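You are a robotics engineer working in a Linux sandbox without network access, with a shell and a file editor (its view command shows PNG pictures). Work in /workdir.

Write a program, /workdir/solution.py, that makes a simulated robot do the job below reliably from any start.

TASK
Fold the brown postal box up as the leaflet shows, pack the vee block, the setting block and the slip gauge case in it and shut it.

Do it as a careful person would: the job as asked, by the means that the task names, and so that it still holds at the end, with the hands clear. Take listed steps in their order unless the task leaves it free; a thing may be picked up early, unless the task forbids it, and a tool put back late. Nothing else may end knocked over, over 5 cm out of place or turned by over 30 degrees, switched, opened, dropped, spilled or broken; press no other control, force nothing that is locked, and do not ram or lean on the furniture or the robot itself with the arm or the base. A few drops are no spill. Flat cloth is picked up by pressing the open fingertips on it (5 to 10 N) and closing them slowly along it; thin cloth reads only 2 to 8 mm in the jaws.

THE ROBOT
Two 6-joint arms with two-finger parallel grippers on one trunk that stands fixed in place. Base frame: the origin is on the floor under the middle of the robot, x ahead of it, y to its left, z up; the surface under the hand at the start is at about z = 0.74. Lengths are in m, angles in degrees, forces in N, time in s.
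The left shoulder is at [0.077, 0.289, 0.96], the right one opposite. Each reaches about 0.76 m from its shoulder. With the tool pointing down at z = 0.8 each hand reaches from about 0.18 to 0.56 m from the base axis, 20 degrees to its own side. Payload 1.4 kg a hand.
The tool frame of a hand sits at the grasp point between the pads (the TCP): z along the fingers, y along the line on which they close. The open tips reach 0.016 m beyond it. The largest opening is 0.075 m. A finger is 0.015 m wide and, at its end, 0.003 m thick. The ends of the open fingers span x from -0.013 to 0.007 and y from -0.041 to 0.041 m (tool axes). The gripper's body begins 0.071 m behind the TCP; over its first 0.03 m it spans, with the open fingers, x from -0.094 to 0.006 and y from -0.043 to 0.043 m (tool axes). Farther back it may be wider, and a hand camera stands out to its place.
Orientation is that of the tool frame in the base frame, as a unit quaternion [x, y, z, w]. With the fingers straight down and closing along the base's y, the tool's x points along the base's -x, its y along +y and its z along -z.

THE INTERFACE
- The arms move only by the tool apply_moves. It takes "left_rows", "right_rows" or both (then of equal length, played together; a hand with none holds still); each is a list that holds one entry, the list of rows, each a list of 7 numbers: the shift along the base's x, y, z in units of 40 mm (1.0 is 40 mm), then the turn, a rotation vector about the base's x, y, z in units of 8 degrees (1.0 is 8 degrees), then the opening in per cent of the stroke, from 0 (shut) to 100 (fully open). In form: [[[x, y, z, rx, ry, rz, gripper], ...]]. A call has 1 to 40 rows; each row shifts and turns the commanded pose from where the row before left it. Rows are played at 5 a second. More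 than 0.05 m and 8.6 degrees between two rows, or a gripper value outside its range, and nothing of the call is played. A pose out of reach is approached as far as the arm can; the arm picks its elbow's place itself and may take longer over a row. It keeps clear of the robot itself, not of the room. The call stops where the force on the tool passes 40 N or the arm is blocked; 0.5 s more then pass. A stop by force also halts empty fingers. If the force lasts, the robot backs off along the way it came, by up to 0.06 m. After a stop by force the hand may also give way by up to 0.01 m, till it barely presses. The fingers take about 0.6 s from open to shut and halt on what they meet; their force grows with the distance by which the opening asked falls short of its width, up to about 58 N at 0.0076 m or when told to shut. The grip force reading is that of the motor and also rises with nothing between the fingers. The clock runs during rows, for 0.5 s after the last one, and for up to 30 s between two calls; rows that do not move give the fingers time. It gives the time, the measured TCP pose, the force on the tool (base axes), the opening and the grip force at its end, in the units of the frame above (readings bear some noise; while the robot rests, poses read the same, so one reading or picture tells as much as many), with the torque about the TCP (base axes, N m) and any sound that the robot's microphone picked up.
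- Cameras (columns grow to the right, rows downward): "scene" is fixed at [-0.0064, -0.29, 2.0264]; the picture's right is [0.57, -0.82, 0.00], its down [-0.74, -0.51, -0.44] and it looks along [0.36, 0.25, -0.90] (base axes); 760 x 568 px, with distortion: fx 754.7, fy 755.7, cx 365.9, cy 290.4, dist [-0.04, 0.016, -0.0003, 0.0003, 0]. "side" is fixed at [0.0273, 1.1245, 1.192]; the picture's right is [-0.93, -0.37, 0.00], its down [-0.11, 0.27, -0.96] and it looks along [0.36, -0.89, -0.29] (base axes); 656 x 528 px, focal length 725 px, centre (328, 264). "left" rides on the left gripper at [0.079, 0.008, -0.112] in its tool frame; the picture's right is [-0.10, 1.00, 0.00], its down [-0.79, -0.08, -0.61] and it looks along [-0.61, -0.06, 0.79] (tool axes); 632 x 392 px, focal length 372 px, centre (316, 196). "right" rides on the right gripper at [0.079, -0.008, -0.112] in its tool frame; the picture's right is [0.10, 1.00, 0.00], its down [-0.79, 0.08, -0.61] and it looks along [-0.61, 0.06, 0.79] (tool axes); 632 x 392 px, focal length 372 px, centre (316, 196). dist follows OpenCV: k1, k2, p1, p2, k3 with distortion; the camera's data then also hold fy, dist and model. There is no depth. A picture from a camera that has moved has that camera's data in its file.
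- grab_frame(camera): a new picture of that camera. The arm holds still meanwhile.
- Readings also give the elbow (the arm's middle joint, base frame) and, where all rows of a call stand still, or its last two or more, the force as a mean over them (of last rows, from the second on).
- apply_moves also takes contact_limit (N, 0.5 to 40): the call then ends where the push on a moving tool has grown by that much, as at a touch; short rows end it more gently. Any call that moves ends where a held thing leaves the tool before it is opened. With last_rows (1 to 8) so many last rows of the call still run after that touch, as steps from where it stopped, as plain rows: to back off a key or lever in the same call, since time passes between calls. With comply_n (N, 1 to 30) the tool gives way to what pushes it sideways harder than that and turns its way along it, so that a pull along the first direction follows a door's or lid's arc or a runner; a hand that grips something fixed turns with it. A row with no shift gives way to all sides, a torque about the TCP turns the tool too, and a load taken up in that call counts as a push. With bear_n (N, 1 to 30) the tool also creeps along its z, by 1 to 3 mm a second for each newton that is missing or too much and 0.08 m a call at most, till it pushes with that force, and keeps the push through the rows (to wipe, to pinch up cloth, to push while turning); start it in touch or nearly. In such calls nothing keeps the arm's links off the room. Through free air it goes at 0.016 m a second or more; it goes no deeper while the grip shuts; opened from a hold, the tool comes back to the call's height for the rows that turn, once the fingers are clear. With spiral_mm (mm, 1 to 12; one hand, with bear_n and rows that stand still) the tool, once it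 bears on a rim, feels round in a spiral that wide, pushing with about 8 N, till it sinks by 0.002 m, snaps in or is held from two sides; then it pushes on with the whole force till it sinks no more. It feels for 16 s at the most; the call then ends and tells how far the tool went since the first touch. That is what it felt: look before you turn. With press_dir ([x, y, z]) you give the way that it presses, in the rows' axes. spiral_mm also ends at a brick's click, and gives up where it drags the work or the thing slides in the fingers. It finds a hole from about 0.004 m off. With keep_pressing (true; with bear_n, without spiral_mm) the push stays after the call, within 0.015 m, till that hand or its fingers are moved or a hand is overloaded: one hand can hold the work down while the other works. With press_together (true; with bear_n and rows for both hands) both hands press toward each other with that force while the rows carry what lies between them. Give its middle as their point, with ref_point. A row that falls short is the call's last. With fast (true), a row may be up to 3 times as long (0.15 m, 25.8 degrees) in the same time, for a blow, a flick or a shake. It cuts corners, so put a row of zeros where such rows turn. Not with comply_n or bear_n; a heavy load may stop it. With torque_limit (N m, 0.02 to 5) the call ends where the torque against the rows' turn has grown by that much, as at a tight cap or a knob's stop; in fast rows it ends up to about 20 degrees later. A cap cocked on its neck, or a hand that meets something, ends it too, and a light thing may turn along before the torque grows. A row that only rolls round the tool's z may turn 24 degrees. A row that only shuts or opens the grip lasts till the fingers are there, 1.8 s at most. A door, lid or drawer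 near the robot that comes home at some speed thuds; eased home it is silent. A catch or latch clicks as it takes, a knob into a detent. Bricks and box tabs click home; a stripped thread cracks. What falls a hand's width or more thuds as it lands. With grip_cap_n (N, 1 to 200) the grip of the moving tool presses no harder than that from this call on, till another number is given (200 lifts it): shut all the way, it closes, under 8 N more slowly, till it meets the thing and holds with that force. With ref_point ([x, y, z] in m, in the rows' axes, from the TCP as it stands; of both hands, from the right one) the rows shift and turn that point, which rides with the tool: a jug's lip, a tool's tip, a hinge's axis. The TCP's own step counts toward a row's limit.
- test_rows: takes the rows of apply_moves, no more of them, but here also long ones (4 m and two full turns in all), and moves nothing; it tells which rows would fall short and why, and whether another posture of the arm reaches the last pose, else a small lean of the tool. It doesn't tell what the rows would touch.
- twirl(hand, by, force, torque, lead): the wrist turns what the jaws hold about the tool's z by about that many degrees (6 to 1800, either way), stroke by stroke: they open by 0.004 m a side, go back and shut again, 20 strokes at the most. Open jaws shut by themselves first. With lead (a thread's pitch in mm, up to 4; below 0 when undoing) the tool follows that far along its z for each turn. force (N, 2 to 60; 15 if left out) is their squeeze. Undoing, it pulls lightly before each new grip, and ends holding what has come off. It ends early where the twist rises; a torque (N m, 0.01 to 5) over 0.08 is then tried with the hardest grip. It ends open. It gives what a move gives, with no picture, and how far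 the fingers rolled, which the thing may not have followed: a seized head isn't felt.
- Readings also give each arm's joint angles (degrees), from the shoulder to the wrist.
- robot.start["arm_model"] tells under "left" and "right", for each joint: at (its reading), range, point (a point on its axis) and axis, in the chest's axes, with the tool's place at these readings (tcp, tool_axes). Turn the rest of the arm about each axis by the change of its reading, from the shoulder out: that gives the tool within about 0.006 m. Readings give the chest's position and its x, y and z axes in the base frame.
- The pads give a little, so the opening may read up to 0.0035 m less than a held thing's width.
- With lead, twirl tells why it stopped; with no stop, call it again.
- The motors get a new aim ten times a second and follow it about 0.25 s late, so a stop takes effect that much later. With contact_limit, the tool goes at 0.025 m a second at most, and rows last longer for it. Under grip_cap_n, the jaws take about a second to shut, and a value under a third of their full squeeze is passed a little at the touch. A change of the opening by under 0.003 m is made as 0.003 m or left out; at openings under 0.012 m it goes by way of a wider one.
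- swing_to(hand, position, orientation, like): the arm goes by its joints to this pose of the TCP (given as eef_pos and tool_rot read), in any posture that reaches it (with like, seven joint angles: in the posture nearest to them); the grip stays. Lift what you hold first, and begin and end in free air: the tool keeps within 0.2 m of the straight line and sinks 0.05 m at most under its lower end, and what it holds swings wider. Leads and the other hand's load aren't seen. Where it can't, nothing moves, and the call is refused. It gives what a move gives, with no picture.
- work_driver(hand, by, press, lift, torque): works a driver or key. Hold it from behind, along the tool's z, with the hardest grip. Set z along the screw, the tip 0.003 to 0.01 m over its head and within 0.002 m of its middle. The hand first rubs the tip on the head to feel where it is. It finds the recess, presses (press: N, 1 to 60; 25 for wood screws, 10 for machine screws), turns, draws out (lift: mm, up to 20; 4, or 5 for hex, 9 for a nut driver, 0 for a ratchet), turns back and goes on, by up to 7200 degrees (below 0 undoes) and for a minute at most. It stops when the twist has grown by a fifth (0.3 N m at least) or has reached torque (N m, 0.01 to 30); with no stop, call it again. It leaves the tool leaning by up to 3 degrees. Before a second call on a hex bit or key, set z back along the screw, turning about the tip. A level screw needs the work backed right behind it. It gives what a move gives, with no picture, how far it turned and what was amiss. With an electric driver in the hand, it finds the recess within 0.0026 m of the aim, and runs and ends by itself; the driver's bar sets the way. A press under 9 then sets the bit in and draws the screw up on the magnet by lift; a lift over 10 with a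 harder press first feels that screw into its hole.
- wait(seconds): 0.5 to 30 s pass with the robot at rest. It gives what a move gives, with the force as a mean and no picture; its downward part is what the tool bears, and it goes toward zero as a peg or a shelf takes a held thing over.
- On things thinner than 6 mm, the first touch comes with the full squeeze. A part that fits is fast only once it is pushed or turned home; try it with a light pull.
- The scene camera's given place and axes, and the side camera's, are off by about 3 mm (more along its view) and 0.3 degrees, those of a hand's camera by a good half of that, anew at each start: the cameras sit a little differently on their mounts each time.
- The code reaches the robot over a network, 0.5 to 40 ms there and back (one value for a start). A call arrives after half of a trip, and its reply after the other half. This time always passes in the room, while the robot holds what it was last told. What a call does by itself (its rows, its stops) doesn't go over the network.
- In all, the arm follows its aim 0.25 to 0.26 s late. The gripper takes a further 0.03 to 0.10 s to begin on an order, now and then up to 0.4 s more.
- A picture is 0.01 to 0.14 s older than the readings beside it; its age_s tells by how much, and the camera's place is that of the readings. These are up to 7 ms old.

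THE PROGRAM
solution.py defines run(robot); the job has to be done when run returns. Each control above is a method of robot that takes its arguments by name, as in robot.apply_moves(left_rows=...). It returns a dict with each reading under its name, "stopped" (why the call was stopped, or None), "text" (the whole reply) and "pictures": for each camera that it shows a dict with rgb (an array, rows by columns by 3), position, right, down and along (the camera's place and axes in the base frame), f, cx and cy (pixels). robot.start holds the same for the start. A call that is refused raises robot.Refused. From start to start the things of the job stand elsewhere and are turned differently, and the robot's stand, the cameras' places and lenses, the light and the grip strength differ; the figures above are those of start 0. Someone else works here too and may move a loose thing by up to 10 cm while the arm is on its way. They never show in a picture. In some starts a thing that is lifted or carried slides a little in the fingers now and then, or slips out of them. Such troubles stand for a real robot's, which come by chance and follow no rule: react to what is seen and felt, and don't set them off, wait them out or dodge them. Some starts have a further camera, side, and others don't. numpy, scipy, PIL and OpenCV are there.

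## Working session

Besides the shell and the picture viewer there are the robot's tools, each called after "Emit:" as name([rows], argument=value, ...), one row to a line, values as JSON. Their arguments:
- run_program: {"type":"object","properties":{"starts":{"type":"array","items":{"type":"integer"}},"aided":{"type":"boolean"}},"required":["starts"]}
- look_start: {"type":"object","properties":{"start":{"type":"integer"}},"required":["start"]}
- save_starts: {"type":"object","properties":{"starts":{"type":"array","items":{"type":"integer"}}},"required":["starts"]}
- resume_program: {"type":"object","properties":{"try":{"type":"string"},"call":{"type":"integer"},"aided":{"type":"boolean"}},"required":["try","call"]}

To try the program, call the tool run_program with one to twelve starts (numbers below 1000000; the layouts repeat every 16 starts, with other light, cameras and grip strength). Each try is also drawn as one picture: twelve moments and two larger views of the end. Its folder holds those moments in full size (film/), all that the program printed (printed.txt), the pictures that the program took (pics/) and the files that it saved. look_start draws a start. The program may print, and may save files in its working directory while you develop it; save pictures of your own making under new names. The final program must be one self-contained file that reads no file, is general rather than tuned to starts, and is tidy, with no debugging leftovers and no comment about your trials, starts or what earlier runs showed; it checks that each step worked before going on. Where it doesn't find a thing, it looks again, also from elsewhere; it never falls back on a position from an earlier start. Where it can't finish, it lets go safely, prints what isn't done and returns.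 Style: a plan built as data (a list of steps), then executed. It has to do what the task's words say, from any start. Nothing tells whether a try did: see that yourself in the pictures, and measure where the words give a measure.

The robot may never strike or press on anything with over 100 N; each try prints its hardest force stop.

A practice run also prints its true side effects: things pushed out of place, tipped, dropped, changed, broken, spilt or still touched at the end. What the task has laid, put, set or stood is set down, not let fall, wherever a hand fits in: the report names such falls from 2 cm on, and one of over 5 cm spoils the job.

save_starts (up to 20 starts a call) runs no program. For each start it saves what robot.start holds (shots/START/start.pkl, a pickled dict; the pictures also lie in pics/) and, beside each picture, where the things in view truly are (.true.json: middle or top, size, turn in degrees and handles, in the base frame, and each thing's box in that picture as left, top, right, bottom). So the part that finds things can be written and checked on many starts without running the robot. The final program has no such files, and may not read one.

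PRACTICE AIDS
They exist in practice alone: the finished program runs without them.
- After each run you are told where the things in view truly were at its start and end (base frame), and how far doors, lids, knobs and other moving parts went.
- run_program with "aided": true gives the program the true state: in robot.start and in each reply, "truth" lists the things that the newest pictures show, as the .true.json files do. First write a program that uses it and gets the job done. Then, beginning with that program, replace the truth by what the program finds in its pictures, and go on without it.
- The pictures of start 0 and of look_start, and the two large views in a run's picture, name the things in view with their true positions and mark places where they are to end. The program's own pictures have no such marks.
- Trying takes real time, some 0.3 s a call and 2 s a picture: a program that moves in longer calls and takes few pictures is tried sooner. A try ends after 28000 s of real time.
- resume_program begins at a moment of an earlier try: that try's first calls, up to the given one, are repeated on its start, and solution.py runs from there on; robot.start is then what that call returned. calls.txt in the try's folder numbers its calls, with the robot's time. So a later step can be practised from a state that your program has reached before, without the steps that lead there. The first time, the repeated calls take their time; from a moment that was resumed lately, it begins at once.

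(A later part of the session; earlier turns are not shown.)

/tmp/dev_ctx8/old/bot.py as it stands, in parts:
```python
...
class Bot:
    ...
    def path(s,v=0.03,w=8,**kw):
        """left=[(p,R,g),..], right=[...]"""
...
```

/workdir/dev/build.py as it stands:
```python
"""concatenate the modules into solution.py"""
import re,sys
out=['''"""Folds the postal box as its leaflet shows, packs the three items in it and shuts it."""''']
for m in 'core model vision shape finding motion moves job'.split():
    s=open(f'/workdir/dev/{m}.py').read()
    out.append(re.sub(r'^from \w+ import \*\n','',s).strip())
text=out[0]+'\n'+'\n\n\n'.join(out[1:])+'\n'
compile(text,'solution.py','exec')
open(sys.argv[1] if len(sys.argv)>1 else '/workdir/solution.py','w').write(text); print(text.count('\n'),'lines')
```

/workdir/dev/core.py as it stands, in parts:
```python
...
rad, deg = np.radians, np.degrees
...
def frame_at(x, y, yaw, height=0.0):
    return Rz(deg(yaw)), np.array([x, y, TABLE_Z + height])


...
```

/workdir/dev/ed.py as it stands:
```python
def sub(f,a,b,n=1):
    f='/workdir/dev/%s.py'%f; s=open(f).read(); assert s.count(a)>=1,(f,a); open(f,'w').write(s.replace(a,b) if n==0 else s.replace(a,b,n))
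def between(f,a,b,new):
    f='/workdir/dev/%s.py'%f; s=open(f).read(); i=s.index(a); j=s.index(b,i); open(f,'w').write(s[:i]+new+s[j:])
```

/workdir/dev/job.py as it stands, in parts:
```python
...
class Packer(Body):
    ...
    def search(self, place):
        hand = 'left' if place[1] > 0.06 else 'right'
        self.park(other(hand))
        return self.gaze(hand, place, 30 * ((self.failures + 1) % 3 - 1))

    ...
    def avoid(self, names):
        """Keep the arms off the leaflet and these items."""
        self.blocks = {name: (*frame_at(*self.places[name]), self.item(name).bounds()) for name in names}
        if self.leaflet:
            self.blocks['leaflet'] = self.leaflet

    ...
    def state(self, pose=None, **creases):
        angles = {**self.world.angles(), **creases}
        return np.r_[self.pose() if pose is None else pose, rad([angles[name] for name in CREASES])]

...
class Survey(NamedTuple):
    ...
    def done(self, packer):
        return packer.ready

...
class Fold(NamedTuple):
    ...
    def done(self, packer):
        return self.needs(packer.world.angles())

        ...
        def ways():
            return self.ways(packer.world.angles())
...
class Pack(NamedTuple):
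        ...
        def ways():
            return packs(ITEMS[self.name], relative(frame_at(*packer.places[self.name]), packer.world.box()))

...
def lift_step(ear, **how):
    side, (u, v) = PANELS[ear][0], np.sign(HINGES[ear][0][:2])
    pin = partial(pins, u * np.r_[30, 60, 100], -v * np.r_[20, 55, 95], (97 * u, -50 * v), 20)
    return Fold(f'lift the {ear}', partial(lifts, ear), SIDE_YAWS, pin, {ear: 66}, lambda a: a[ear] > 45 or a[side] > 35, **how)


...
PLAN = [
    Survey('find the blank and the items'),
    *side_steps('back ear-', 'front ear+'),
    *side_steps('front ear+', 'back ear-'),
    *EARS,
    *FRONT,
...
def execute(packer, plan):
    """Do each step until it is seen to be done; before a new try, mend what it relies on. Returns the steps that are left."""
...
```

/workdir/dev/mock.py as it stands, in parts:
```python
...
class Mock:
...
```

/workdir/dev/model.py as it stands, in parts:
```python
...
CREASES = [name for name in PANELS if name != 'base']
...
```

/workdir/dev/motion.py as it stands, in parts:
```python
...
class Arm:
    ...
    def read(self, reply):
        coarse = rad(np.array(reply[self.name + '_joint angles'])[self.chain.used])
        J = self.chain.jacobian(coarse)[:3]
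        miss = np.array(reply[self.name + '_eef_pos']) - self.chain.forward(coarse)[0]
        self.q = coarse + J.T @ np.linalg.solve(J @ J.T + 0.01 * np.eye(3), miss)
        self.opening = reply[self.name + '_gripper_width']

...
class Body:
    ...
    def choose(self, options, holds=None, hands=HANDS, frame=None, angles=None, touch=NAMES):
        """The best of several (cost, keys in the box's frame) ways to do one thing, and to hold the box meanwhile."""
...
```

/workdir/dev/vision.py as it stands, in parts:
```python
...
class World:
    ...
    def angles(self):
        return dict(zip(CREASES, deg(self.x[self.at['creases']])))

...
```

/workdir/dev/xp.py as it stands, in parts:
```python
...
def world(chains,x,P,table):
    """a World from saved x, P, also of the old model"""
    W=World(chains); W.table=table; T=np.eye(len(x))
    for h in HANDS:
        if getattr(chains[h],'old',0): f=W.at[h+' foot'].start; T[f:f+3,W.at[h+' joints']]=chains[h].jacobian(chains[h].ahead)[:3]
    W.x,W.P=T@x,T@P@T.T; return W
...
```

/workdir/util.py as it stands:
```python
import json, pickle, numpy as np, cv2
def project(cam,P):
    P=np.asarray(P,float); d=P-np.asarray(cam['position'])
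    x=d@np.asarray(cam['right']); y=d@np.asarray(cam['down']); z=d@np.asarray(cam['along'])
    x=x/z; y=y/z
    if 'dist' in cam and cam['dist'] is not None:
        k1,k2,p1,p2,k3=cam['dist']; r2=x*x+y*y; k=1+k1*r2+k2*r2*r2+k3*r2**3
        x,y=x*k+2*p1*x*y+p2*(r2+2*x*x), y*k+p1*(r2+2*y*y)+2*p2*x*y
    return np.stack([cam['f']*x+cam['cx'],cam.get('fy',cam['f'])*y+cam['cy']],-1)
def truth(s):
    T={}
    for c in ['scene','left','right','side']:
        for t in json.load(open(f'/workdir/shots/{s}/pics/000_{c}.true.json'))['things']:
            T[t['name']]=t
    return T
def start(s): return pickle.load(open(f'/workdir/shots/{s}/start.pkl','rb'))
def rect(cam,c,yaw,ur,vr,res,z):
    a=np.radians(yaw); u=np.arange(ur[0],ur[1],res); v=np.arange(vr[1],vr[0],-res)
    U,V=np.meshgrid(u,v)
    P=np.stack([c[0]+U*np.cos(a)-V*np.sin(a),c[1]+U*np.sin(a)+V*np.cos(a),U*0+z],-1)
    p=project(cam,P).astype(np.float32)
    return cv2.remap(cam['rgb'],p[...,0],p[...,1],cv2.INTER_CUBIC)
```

```bash
cd /workdir && time timeout 560 python3 dev/mock.py 0 1 2 3 4 5 6 7 8 9 10 11 12 13 14 15; for n in $(seq 0 15); do echo "== $n"; awk '/^1 lift/,/^3 fold/' /tmp/mock/$n/log.txt | grep -v '^[0-9]' | cut -c1-110; done
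```

```text
left: []
left: []
left: []
left: []
left: []
left: []
left: []
left: []
0 moves 5 aside 5 0 tight [] | [] LEFT [] t=811 real=44
1 moves 5 aside 6 0 tight [] | [] LEFT [] t=847 real=47
2 moves 5 aside 6 2 tight [] | [] LEFT [] t=887 real=51
3 moves 5 aside 6 0 tight [] | [] LEFT [] t=818 real=38
4 moves 3 aside 3 3 tight [] | [] LEFT [] t=829 real=43
5 moves 5 aside 7 2 tight [' 2 merit 92 #88 (400,70,-'] | [] LEFT [] t=879 real=50
6 moves 4 aside 5 0 tight [] | [] LEFT [] t=832 real=42
7 moves 4 aside 5 0 tight [] | [] LEFT [] t=831 real=44
8 moves 4 aside 6 0 tight [] | [] LEFT [] t=837 real=41
9 moves 5 aside 6 0 tight [] | [] LEFT [] t=836 real=41
10 moves 7 aside 6 2 tight [' 2 merit 99 #77 (400,110,'] | [] LEFT [] t=849 real=56
11 moves 4 aside 6 0 tight [] | [] LEFT [] t=851 real=47
12 moves 5 aside 4 0 tight [' 1 merit 97 #83 (400,130,'] | [] LEFT [] t=811 real=42
13 moves 5 aside 5 0 tight [] | [] LEFT [] t=817 real=43
14 moves 4 aside 5 0 tight [] | [] LEFT [] t=815 real=42
15 moves 3 aside 3 2 tight [] | [] LEFT [] t=836 real=44
== 0
  Fold.do.ways left room 16 merit 99 #31 (370,101,39)
  move_box.by_grip right room 14 merit 112 #13 (370,101,39)
  Fold.do.ways right room 18 merit 109 #18 (400,70,125)
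== 1
  shifts.by_grip right vee block room 34 merit 112 #153 (343,82,138)
     (475,10) -> (546,-220)
  move_box.by_touch left room 28 merit 116 #1 (343,82,138)
  Fold.do.ways right room 18 merit 109 #21 (400,70,138)
  Fold.do.ways right room 22 merit 109 #18 (400,70,138)
== 2
  move_box.by_touch left room 14 merit 114 #180 (536,79,134)
  Fold.do.ways right room 20 merit 109 #21 (400,110,134)
  Fold.do.ways right room 19 merit 110 #35 (400,110,134)
== 3
  Fold.do.ways left room 11 merit 101 #18 (397,93,-73)
  Fold.do.ways left room 20 merit 106 #41 (397,93,-73)
== 4
  Fold.do.ways left room 12 merit 101 #20 (377,148,-55)
  Fold.do.ways left room 15 merit 108 #36 (377,148,-55)
== 5
  Fold.do.ways right room 21 merit 111 #23 (327,159,156)
  shifts.by_grip right vee block room 18 merit 112 #174 (327,159,156)
     (556,76) -> (532,-187)
  move_box.by_grip right room 32 merit 116 #14 (327,159,156)
  Fold.do.ways right room 18 merit 109 #18 (400,70,125)
== 6
  move_box.by_touch left room 37 merit 116 #0 (359,158,-47)
  Fold.do.ways left room 14 merit 103 #20 (360,130,-47)
  Fold.do.ways left room 22 merit 109 #36 (360,130,-47)
== 7
  move_box.by_touch left room 36 merit 116 #0 (376,185,-56)
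  Fold.do.ways left room 13 merit 102 #20 (360,110,-56)
  Fold.do.ways left room 22 merit 109 #36 (360,110,-56)
== 8
  Fold.do.ways left room 11 merit 107 #18 (400,185,11)
  shifts.by_grip left slip gauge case room 21 merit 110 #93 (400,185,11)
     (625,159) -> (564,-112)
  move_box.by_grip left room 15 merit 115 #12 (400,185,11)
  Fold.do.ways left room 22 merit 105 #36 (400,150,-55)
== 9
  move_box.by_touch left room 34 merit 116 #0 (350,55,-30)
  Fold.do.ways left room 18 merit 105 #18 (400,150,-30)
  move_box.by_grip left room 16 merit 116 #12 (400,150,-30)
  Fold.do.ways left room 22 merit 109 #36 (400,110,-55)
== 10
  move_box.by_touch left room 29 merit 116 #0 (454,240,-18)
  Fold.do.ways left room 18 merit 105 #18 (400,190,-18)
  move_box.by_grip left room 15 merit 115 #12 (400,190,-18)
  Fold.do.ways left room 22 merit 105 #36 (400,150,-55)
== 11
  shifts.by_grip right setting block room 22 merit 116 #69 (358,62,-75)
     (510,-147) -> (513,-204)
  shifts.by_grip right slip gauge case room 38 merit 112 #36 (358,62,-75)
     (607,-90) -> (612,-171)
  shifts.by_grip right vee block room 26 merit 116 #138 (358,62,-75)
     (450,-68) -> (417,-236)
  move_box.by_touch left room 20 merit 116 #13 (358,62,-75)
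  Fold.do.ways left room 10 merit 105 #19 (400,-10,-75)
  Fold.do.ways left room 19 merit 107 #41 (400,-10,-75)
== 12
  move_box.by_touch left room 32 merit 116 #0 (358,67,-76)
  Fold.do.ways left room 18 merit 106 #21 (400,190,-76)
  move_box.by_grip left room 30 merit 114 #13 (400,190,-76)
  Fold.do.ways left room 22 merit 109 #36 (400,70,-55)
== 13
  move_box.by_touch left room 28 merit 116 #0 (387,67,-58)
  Fold.do.ways left room 14 merit 103 #20 (360,70,-58)
  move_box.by_grip left room 21 merit 116 #12 (360,70,-58)
  Fold.do.ways left room 15 merit 109 #36 (360,150,-47)
== 14
  Fold.do.ways left room 18 merit 105 #18 (390,76,-26)
  shifts.by_grip right setting block room 27 merit 106 #88 (390,76,-26)
     (527,-13) -> (612,-139)
  move_box.by_grip left room 16 merit 115 #12 (390,76,-26)
  Fold.do.ways left room 16 merit 109 #36 (400,30,-55)
== 15
  move_box.by_touch left room 21 merit 116 #1 (428,8,-45)
  Fold.do.ways left room 16 merit 105 #18 (400,70,-45)
  Fold.do.ways left room 12 merit 105 #36 (400,70,-45)
real	6m4.525s
user	11m16.020s
sys	0m26.173s
```

```bash
cd /workdir && grep -n "def choose" -A62 dev/motion.py
```

```text
348:    def choose(self, options, holds=None, hands=HANDS, frame=None, angles=None, touch=NAMES):
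349-        """The best of several (cost, keys in the box's frame) ways to do one thing, and to hold the box meanwhile."""
350-        box = (frame or self.world.box(), fold({**self.world.angles(), **(angles or {})}))
351-        best, chance = Choice(-np.inf, -np.inf, None, None, []), np.random.default_rng(self.failures)
352-        for hand in hands:
353-            idle = other(hand)
354-            costs = [cost for cost, _ in options] + min(self.failures, 2) * chance.uniform(0, 4, len(options))
355-            q = self.joints(idle, [LOOKOUTS[idle]])[0][0]
356-            waiting = None if holds else np.stack([self.balls(idle, q, STROKE), self.told_balls(idle, q, STROKE)])
357-            room, claims = self.rate(hand, options, box, touch, waiting)
358-            worth = merit(room, costs)
359-            order = np.argsort(-worth)
360-            if not holds or worth.max() <= 0:
361-                best = max(best, Choice(worth.max(), room[order[0]], hand, order[0], []))
362-                continue
363-            own, taken = self.rate(idle, holds, box, ())
364-            free = np.flatnonzero(own > 0)
365-            held = np.array([[half[-1] for half in np.split(taken[k], 2)] for k in free])
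366-            for i in order[:40 * bool(len(free))]:
367-                if worth[i] <= max(best.merit, 0):
368-                    break
369-                left = np.minimum(np.minimum(own[free], room[i]), 1000 * arm_gaps(held[:, 0], held[:, 1], claims[i]))
370-                both = merit(left, [costs[i] + holds[k][0] for k in free])
371-                k = both.argmax()
372-                if both[k] > best.merit:
373-                    best = Choice(both[k], left[k], hand, i, holds[free[k]][1])
374-        return best
375-
376-
377-class Choice(NamedTuple):
378-    merit: float
379-    room: float
380-    hand: str
381-    index: int
382-    hold: list
383-
384-
385-def arm_gaps(centres, told, partner):
386-    """The room between rows of one arm's postures and all that the other claims, truly and to the robot's guard."""
387-    gaps = []
388-    for mine, theirs, spare in zip((centres, told), np.split(partner, 2), (0.008, 0.018)):
389-        between = cdist(mine[:, COARSE].reshape(-1, 3), theirs[:, COARSE].reshape(-1, 3))
390-        between = (between - np.tile(RADII[COARSE], len(theirs))).min(1).reshape(len(mine), -1)
391-        gaps.append((between - RADII[COARSE]).min(1) - spare)
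392-    return np.minimum(*gaps)
393-
394-
395-def merit(room, cost):
396-    """Above zero where there is room at all."""
397-    return np.where(room > 0, 100 + np.minimum(room, ROOMY) - cost, room)
```

```bash
cd /workdir && cat > dev/liftmap.py <<'E'
from mock import *
import time
os.makedirs('/tmp/mock/lm',exist_ok=True); os.chdir('/tmp/mock/lm')
b=xp.go(Mock(0),last=0); b.avoid(()); b.blocks={}
def f(a):
    ear,yaw=a; s=job.lift_step(ear); W=s.ways(b.world.angles()); H=s.pin(); out=[]
    for x,y in ((.37,.1),(.40,-.05),(.40,.19),(.46,.07),(.34,0),(.34,.18)):
        c=b.choose(W,H,frame=job.frame_at(x,y,rad(yaw)))
        out.append('%s%3.0f t%3s'%(c.hand[0] if c.hand else '-',max(c.merit,-9),(-20,-12,-6,0,6,12,20)[c.index//6] if c.index is not None else '-'))
    return '%-11s %4d  '%(ear,yaw)+' | '.join(out)
if __name__=='__main__':
    from multiprocessing import get_context
    with get_context('fork').Pool(2) as p:
        for r in p.imap(f,list(product(('back ear-','front ear+'),range(-140,200,20)))): print(r,flush=True)
E
time timeout 560 python3 dev/liftmap.py
```

```text
left: []
back ear-   -140  l 93 t  0 | r 90 t 20 | l 91 t  0 | l -4 t 20 | r 97 t 12 | l 97 t  0
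back ear-   -120  l107 t  0 | r 85 t 20 | l 91 t  0 | l -7 t 20 | l104 t  0 | l 96 t  0
back ear-   -100  l107 t  0 | l102 t  0 | l101 t  0 | l -2 t-12 | l103 t  0 | l102 t  0
back ear-    -80  l 96 t  0 | l106 t  0 | l106 t  0 | l101 t  0 | l 87 t-12 | l 94 t  0
back ear-    -60  l100 t  0 | l104 t  0 | l102 t  0 | l111 t  0 | l103 t  0 | l 90 t  0
back ear-    -40  l105 t  0 | l105 t  0 | l105 t  0 | l108 t  0 | l103 t  0 | l103 t  0
back ear-    -20  l105 t  0 | l106 t  0 | l105 t  0 | l107 t  0 | l 98 t  0 | l 97 t  6
back ear-      0  l 99 t  6 | l107 t  0 | l108 t  0 | l112 t  0 | l 88 t  6 | l 90 t  6
back ear-     20  l 96 t 12 | l105 t  6 | l106 t  6 | l112 t  0 | l 89 t  6 | l 92 t  6
back ear-     40  l 99 t 12 | l104 t  6 | l105 t  6 | l112 t  0 | l -9 t 20 | l -0 t-20
back ear-     60  l 87 t 12 | l 89 t  6 | l106 t  0 | l109 t  0 | l -1 t 12 | l -0 t 20
back ear-     80  r 95 t  0 | l -0 t  6 | l 96 t  0 | r 90 t  0 | l -3 t-20 | l -0 t 12
back ear-    100  r101 t  0 | l -1 t 12 | r 98 t  0 | r 92 t  0 | r -0 t  0 | r 81 t-12
back ear-    120  r109 t  0 | r 96 t  0 | r105 t  0 | r107 t  0 | l -3 t  0 | r106 t  0
back ear-    140  r111 t  0 | r108 t  0 | r -0 t 20 | r100 t  6 | r111 t  0 | r111 t  0
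back ear-    160  r111 t  0 | r109 t  0 | r 78 t 20 | r 84 t 20 | r112 t  0 | r101 t  0
back ear-    180  r 91 t 20 | r107 t  0 | r -9 t 20 | r -3 t 20 | r112 t  0 | l 92 t  0
front ear+  -140  l 98 t 12 | l104 t  6 | l105 t  6 | l112 t  0 | l -9 t 20 | l -0 t  0
front ear+  -120  l 86 t 12 | l 88 t  6 | l106 t  0 | l109 t  0 | l -1 t 12 | l -0 t  0
front ear+  -100  r 93 t  0 | l -0 t  6 | l 95 t  0 | r 90 t  0 | l -3 t-20 | l -0 t 12
front ear+   -80  r101 t  0 | l -1 t 12 | r 98 t  0 | r 92 t  0 | r -1 t  0 | r 75 t-20
front ear+   -60  r109 t  0 | r 96 t  0 | r105 t  0 | r107 t  0 | l -3 t  0 | r105 t  0
front ear+   -40  r111 t  0 | r108 t  0 | r -0 t 20 | r100 t  6 | r111 t  0 | r111 t  0
front ear+   -20  r110 t  0 | r109 t  0 | r 78 t 20 | r 83 t 20 | r112 t  0 | r101 t  0
front ear+     0  r 91 t 20 | r106 t  0 | r -9 t 20 | r -3 t 20 | r112 t  0 | l 92 t  0
front ear+    20  r 81 t 20 | r 99 t 12 | l 77 t 12 | r -9 t 20 | r105 t  6 | l 94 t  0
front ear+    40  l 93 t  0 | r 90 t 20 | l 89 t  0 | l -4 t 20 | r 97 t 12 | l 98 t  0
front ear+    60  l107 t  0 | r 85 t 20 | l 91 t  0 | l -7 t 20 | l104 t  0 | l 96 t  0
front ear+    80  l107 t  0 | l102 t  0 | l101 t  0 | l -2 t-12 | l103 t  0 | l102 t  0
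front ear+   100  l 96 t  0 | l106 t  0 | l106 t  0 | l101 t  0 | l 88 t-12 | l 93 t  0
front ear+   120  l100 t  0 | l104 t  0 | l102 t  0 | l111 t  0 | l103 t  0 | l 90 t  0
front ear+   140  l105 t  0 | l105 t  0 | l105 t  0 | l108 t  0 | l103 t  0 | l103 t  0
front ear+   160  l105 t  0 | l106 t  0 | l105 t  0 | l107 t  0 | l 98 t  0 | l 97 t  0
front ear+   180  l 99 t  6 | l107 t  0 | l108 t  0 | l112 t  0 | l 88 t  6 | l 90 t  6
real	2m7.964s
user	3m52.146s
sys	0m13.678s
```

```bash
cd /workdir/dev && python3 - <<'E'
from ed import sub
sub('moves','(4.5, 2, 8), 1.0, angles','(4.5, 2, 8), 2.0, angles')
E
cat > first.py <<'E'
from mock import *
def f(a):
    n,yaw=a; d=f'/tmp/mock/y{n}_{yaw}'; os.makedirs(d,exist_ok=True); os.chdir(d); open('log.txt','w')
    try:
        m=Mock(n)
        if yaw is not None: [t for t in m.T if t['name']=='brown postal box'][0]['yaw']=yaw
        xp.go(m,last=2)
    except Exception:
        import traceback; xp.log(traceback.format_exc()[-900:])
    return a,[l.strip()[:70] for l in open('log.txt') if 'Fold' in l or ': ' in l or 'LEFT' in l or 'move_box' in l]
if __name__=='__main__':
    from multiprocessing import get_context
    with get_context('fork').Pool(2) as p:
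        for a,r in p.imap(f,[(0,None),(8,None),(10,None),(0,20),(0,60),(0,75),(0,90),(0,180),(0,-160),(0,-140)]): print(a,*r,sep='\n   ',flush=True)
E
cd .. && time timeout 560 python3 dev/first.py | grep -v '^left'; python3 - <<'E'
import sys; sys.path[:0]=['/workdir']
from util import truth
for n in range(16):
    t=truth(n)['brown postal box']; print(n,[round(x,2) for x in t['centre'][:2]],round(t['yaw']),end=' | ')
E
```

```text
(0, None)
   move_box.by_touch left room 36 merit 116 #0 (370,101,39)
   Fold.do.ways left room 16 merit 111 #20 (420,90,39)
   move_box.by_grip right room 17 merit 114 #13 (420,90,39)
   Fold.do.ways right room 18 merit 109 #18 (400,70,125)
   LEFT [] t=88 real=10
(8, None)
   Fold.do.ways left room 11 merit 107 #18 (400,185,11)
   move_box.by_grip left room 15 merit 115 #12 (400,185,11)
   Fold.do.ways left room 22 merit 105 #36 (400,150,-55)
   LEFT [] t=98 real=4
(10, None)
   move_box.by_touch left room 29 merit 116 #0 (454,240,-18)
   Fold.do.ways left room 18 merit 105 #18 (400,190,-18)
   move_box.by_grip left room 15 merit 115 #12 (400,190,-18)
   Fold.do.ways left room 22 merit 105 #36 (400,150,-55)
   LEFT [] t=84 real=5
(0, 20)
   move_box.by_touch left room 35 merit 116 #0 (370,101,20)
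   Fold.do.ways left room 7 merit 102 #19 (400,70,20)
   move_box.by_grip left room 15 merit 114 #12 (400,70,20)
   Fold.do.ways left room 22 merit 109 #36 (400,90,-55)
   LEFT [] t=86 real=8
(0, 60)
   move_box.by_touch left room 30 merit 116 #0 (370,101,60)
   Fold.do.ways left room 14 merit 109 #20 (420,90,60)
   move_box.by_grip right room 25 merit 116 #12 (420,90,60)
   Fold.do.ways right room 18 merit 109 #18 (400,70,125)
   LEFT [] t=89 real=11
(0, 75)
   move_box.by_touch left room 39 merit 116 #3 (370,101,75)
   Fold.do.ways left room 9 merit 101 #18 (400,190,75)
   move_box.by_grip right room 20 merit 116 #12 (400,190,75)
   Fold.do.ways right room 18 merit 109 #18 (400,70,125)
   LEFT [] t=91 real=17
(0, 90)
   Fold.do.ways right room 8 merit 99 #18 (370,101,90)
   move_box.by_grip right room 25 merit 116 #12 (370,101,90)
   Fold.do.ways right room 18 merit 109 #18 (400,70,125)
   LEFT [] t=75 real=8
(0, 180)
   move_box.by_touch left room 30 merit 116 #1 (370,101,180)
   Fold.do.ways right room 15 merit 100 #27 (360,50,180)
   move_box.by_grip right room 31 merit 116 #14 (360,50,180)
   Fold.do.ways right room 18 merit 110 #35 (400,70,125)
   LEFT [] t=126 real=15
(0, -160)
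   move_box.by_touch left room 32 merit 116 #1 (370,101,-160)
   Fold.do.ways left room 4 merit 90 #22 (360,190,-160)
   move_box.by_grip left room 16 merit 114 #10 (360,190,-160)
   Fold.do.ways right room 18 merit 109 #18 (400,70,-235)
   LEFT [] t=94 real=17
(0, -140)
   Fold.do.ways left room 4 merit 93 #22 (370,101,-140)
   move_box.by_grip left room 24 merit 112 #11 (370,101,-140)
   Fold.do.ways right room 15 merit 108 #39 (400,110,-251)
   LEFT [] t=100 real=8
0 [0.37, 0.1] 39 | 1 [0.34, 0.08] 138 | 2 [0.54, 0.08] 134 | 3 [0.4, 0.09] -73 | 4 [0.38, 0.15] -55 | 5 [0.33, 0.16] 156 | 6 [0.36, 0.16] -47 | 7 [0.38, 0.18] -56 | 8 [0.4, 0.18] 11 | 9 [0.35, 0.06] -30 | 10 [0.45, 0.24] -18 | 11 [0.36, 0.06] -75 | 12 [0.36, 0.07] -76 | 13 [0.39, 0.07] -58 | 14 [0.39, 0.08] -26 | 15 [0.43, 0.01] -45 | 
real	0m52.890s
user	1m36.103s
sys	0m5.587s
```

```bash
cd /workdir/dev && cat > half.py <<'E'
"""kinematic fuzz of half-done folds: python3 dev/half.py COUNT STEP..."""
from mock import *
import time
def f(a):
    i,seed=a; rng=np.random.default_rng([i,seed]); d=f'/tmp/mock/h{i}_{seed}'; os.makedirs(d,exist_ok=True); os.chdir(d); open('log.txt','w'); ch={}
    try:
        b=xp.go(Mock(int(rng.integers(16))),last=0); b.places={k:np.r_[.6,-.25-.08*j,0,0] for j,k in enumerate(b.places)}
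        for k in b.places: b.T[k]['centre']=[*b.places[k][:2],.75]
        b.avoid(b.places); A={k:0. for k in CREASES}; S=job.PLAN[i]
        for s in job.PLAN[:i]: A.update(s.leaves)
        for _ in range(200):
            ch={k:round(rng.uniform(min(A[k],v)-5*(min(A[k],v)!=0),max(A[k],v)+8)) for k,v in S.leaves.items()}
            if not S.needs({**A,**ch}): break
        b.world.x[:17]=b.state([.40+rng.normal(0,.012),.07+rng.normal(0,.03),rad(S.yaws[seed%len(S.yaws)]+rng.normal(0,10))],**{**A,**ch})
        t0=time.time(); left=job.execute(b,[S._replace(tries=2)]); xp.log('LEFT',[s.what for s in left[:1]],'done' if S.done(b) else 'NOT DONE',round(time.time()-t0))
    except Exception:
        import traceback; xp.log(traceback.format_exc()[-900:])
    r=open('log.txt').read().strip().split('\n')
    return i,job.PLAN[i].what[:16],list(ch.values()),[re.search(r'room (\S+)',l)[1] for l in r if 'Fold.do' in l],sum('move_box' in l for l in r),r[-1][5:]
if __name__=='__main__':
    from multiprocessing import get_context
    with get_context('fork').Pool(2) as p:
        for r in p.imap(f,list(product(map(int,sys.argv[2:]),range(int(sys.argv[1]))))): print(*r,flush=True)
E
cd .. && time timeout 570 python3 dev/half.py 10 1 2 3 4 5 6 7 8 | grep -v '^left'
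```

```text
1 lift the back ea [] [] 0 rror: name 'CREASES' is not defined
1 lift the back ea [] [] 0 rror: name 'CREASES' is not defined
1 lift the back ea [] [] 0 rror: name 'CREASES' is not defined
1 lift the back ea [] [] 0 rror: name 'CREASES' is not defined
1 lift the back ea [] [] 0 rror: name 'CREASES' is not defined
1 lift the back ea [] [] 0 rror: name 'CREASES' is not defined
1 lift the back ea [] [] 0 rror: name 'CREASES' is not defined
1 lift the back ea [] [] 0 rror: name 'CREASES' is not defined
1 lift the back ea [] [] 0 rror: name 'CREASES' is not defined
1 lift the back ea [] [] 0 rror: name 'CREASES' is not defined
2 haul the side- u [] [] 0 rror: name 'CREASES' is not defined
2 haul the side- u [] [] 0 rror: name 'CREASES' is not defined
2 haul the side- u [] [] 0 rror: name 'CREASES' is not defined
2 haul the side- u [] [] 0 rror: name 'CREASES' is not defined
2 haul the side- u [] [] 0 rror: name 'CREASES' is not defined
2 haul the side- u [] [] 0 rror: name 'CREASES' is not defined
2 haul the side- u [] [] 0 rror: name 'CREASES' is not defined
2 haul the side- u [] [] 0 rror: name 'CREASES' is not defined
2 haul the side- u [] [] 0 rror: name 'CREASES' is not defined
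2 haul the side- u [] [] 0 rror: name 'CREASES' is not defined
3 fold the side- o [] [] 0 rror: name 'CREASES' is not defined
3 fold the side- o [] [] 0 rror: name 'CREASES' is not defined
3 fold the side- o [] [] 0 rror: name 'CREASES' is not defined
3 fold the side- o [] [] 0 rror: name 'CREASES' is not defined
3 fold the side- o [] [] 0 rror: name 'CREASES' is not defined
3 fold the side- o [] [] 0 rror: name 'CREASES' is not defined
3 fold the side- o [] [] 0 rror: name 'CREASES' is not defined
3 fold the side- o [] [] 0 rror: name 'CREASES' is not defined
3 fold the side- o [] [] 0 rror: name 'CREASES' is not defined
3 fold the side- o [] [] 0 rror: name 'CREASES' is not defined
4 crease the side- [] [] 0 rror: name 'CREASES' is not defined
4 crease the side- [] [] 0 rror: name 'CREASES' is not defined
4 crease the side- [] [] 0 rror: name 'CREASES' is not defined
4 crease the side- [] [] 0 rror: name 'CREASES' is not defined
4 crease the side- [] [] 0 rror: name 'CREASES' is not defined
4 crease the side- [] [] 0 rror: name 'CREASES' is not defined
4 crease the side- [] [] 0 rror: name 'CREASES' is not defined
4 crease the side- [] [] 0 rror: name 'CREASES' is not defined
4 crease the side- [] [] 0 rror: name 'CREASES' is not defined
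4 crease the side- [] [] 0 rror: name 'CREASES' is not defined
5 lift the front e [] [] 0 rror: name 'CREASES' is not defined
5 lift the front e [] [] 0 rror: name 'CREASES' is not defined
5 lift the front e [] [] 0 rror: name 'CREASES' is not defined
5 lift the front e [] [] 0 rror: name 'CREASES' is not defined
5 lift the front e [] [] 0 rror: name 'CREASES' is not defined
5 lift the front e [] [] 0 rror: name 'CREASES' is not defined
5 lift the front e [] [] 0 rror: name 'CREASES' is not defined
5 lift the front e [] [] 0 rror: name 'CREASES' is not defined
5 lift the front e [] [] 0 rror: name 'CREASES' is not defined
5 lift the front e [] [] 0 rror: name 'CREASES' is not defined
6 haul the side+ u [] [] 0 rror: name 'CREASES' is not defined
6 haul the side+ u [] [] 0 rror: name 'CREASES' is not defined
6 haul the side+ u [] [] 0 rror: name 'CREASES' is not defined
6 haul the side+ u [] [] 0 rror: name 'CREASES' is not defined
6 haul the side+ u [] [] 0 rror: name 'CREASES' is not defined
6 haul the side+ u [] [] 0 rror: name 'CREASES' is not defined
6 haul the side+ u [] [] 0 rror: name 'CREASES' is not defined
6 haul the side+ u [] [] 0 rror: name 'CREASES' is not defined
6 haul the side+ u [] [] 0 rror: name 'CREASES' is not defined
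6 haul the side+ u [] [] 0 rror: name 'CREASES' is not defined
7 fold the side+ o [] [] 0 rror: name 'CREASES' is not defined
7 fold the side+ o [] [] 0 rror: name 'CREASES' is not defined
7 fold the side+ o [] [] 0 rror: name 'CREASES' is not defined
7 fold the side+ o [] [] 0 rror: name 'CREASES' is not defined
7 fold the side+ o [] [] 0 rror: name 'CREASES' is not defined
7 fold the side+ o [] [] 0 rror: name 'CREASES' is not defined
7 fold the side+ o [] [] 0 rror: name 'CREASES' is not defined
7 fold the side+ o [] [] 0 rror: name 'CREASES' is not defined
7 fold the side+ o [] [] 0 rror: name 'CREASES' is not defined
7 fold the side+ o [] [] 0 rror: name 'CREASES' is not defined
8 crease the side+ [] [] 0 rror: name 'CREASES' is not defined
8 crease the side+ [] [] 0 rror: name 'CREASES' is not defined
8 crease the side+ [] [] 0 rror: name 'CREASES' is not defined
8 crease the side+ [] [] 0 rror: name 'CREASES' is not defined
8 crease the side+ [] [] 0 rror: name 'CREASES' is not defined
8 crease the side+ [] [] 0 rror: name 'CREASES' is not defined
8 crease the side+ [] [] 0 rror: name 'CREASES' is not defined
8 crease the side+ [] [] 0 rror: name 'CREASES' is not defined
8 crease the side+ [] [] 0 rror: name 'CREASES' is not defined
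8 crease the side+ [] [] 0 rror: name 'CREASES' is not defined
real	0m20.640s
user	0m38.934s
sys	0m1.021s
```

```bash
cd /workdir && sed -i 's/for k in CREASES/for k in job.CREASES/; s/return i,job.PLAN\[i\].what\[:16\],/return i,/' dev/half.py && python3 dev/half.py 1 2 | grep -v '^left' && time timeout 540 python3 dev/half.py 8 1 2 3 4 5 6 7 8 | grep -v '^left' | tr -d "' " | sed 's/\[\]done/ ok/' | paste -sd' ' | fold -w 4000
```

```text
2 [51, 11] ['9'] 1 [] done 2
1[11][13]0 ok1 1[45][17]0 ok2 1[32][18]0 ok1 1[10][14]0 ok2 1[39][14]1 ok3 1[29][19]0 ok2 1[2][14]1 ok5 1[25][17]0 ok2 2[51,11][9]1 ok2 2[62,13][17]0 ok2 2[60,23][15]1 ok2 2[32,33][17]0 ok1 2[44,20][21]0 ok1 2[46,31][21]0 ok1 2[17,24][7]1 ok4 2[53,55][19]0 ok2 3[56][24]1 ok1 3[61][24]0 ok1 3[52][13]1 ok1 3[58][25]1 ok1 3[52][24]0 ok0 3[51][16]0 ok0 3[58][14]1 ok1 3[58][25]1 ok1 4[82,7,-27][23]1 ok1 4[80,-24,-28][23]0 ok0 4[84,4,-26][20]1 ok1 4[75,-25,-18][23]0 ok0 4[75,-28,-12][18]1 ok1 4[79,-7,-27][23]1 ok1 4[73,-25,-21][23]1 ok1 4[77,-22,-27][23]0 ok0 5[38][16]0 ok2 5[35][16]1 ok2 5[32][16]0 ok2 5[3][16]0 ok1 5[3][11]1 ok5 5[26][14]0 ok1 5[20][16]1 ok4 5[22][16]1 ok3 6[18,23][8]0 ok1 6[42,19][14]0 ok1 6[-4,14][19]1 ok4 6[9,4][20]0 ok1 6[18,42][16]0 ok1 6[66,59][18]1 ok2 6[20,20][6]1 ok7 6[-10,15][17]0 ok1 7[55][21]0 ok0 7[52][27]0 ok0 7[62][23]1 ok1 7[55][24]0 ok0 7[57][25]0 ok1 7[61][16]0 ok0 7[56][23]0 ok0 7[52][27]0 ok0 8[78,-27,-12][23]1 ok1 8[71,-9,-24][17]1 ok2 8[71,-3,-11][23]1 ok2 8[80,-12,-17][21]1 ok2 8[69,-17,-4][23]0 ok1 8[79,-29,-14][24]0 ok0 8[84,-5,-7][23]0 ok0 8[78,-25,-21][19]1 ok2
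real	1m5.652s
user	2m4.554s
sys	0m2.756s
```

```bash
cd /workdir && time timeout 570 python3 dev/half.py 10 9 10 11 12 13 14 15 16 17 18 19 23 24 25 26 27 28 29 33 | grep -v '^left' > /tmp/half.txt; wc -l /tmp/half.txt; grep -v "\[\] done" /tmp/half.txt | cut -c1-140 | head -50; echo; grep -E "\['[0-3]'" /tmp/half.txt | cut -c1-100 | head -30
```

```text
190 /tmp/half.txt

real	3m40.189s
user	6m57.586s
sys	0m13.182s
```

```bash
cd /workdir && python3 dev/build.py && awk 'length>140' solution.py; python3 -c "import solution" && mkdir -p dev/old/run182 && cp dev/{core,model,vision,shape,finding,motion,moves,job}.py solution.py dev/old/run182/; python3 -m pyflakes solution.py 2>&1 | head
```

```text
2351 lines
        Fold(f'fold the {side} over', partial(rakes, side, 38, 44, 145), SIDE_YAWS, None, {side: 72}, lambda a: a[side] > 62, relies=[haul]),
python3.13: No module named pyflakes
```

```bash
cd /workdir/dev && python3 - <<'E'
from ed import sub
sub('job',"SIDE_YAWS, None, {side: 72}, lambda a: a[side] > 62, relies=[haul]),","SIDE_YAWS, None,\n             {side: 72}, lambda a: a[side] > 62, relies=[haul]),")
E
cd .. && python3 dev/build.py && awk 'length>140' solution.py; python3 -c "import solution" && cp dev/{core,model,vision,shape,finding,motion,moves,job}.py solution.py dev/old/run182/
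```

```text
2352 lines
```

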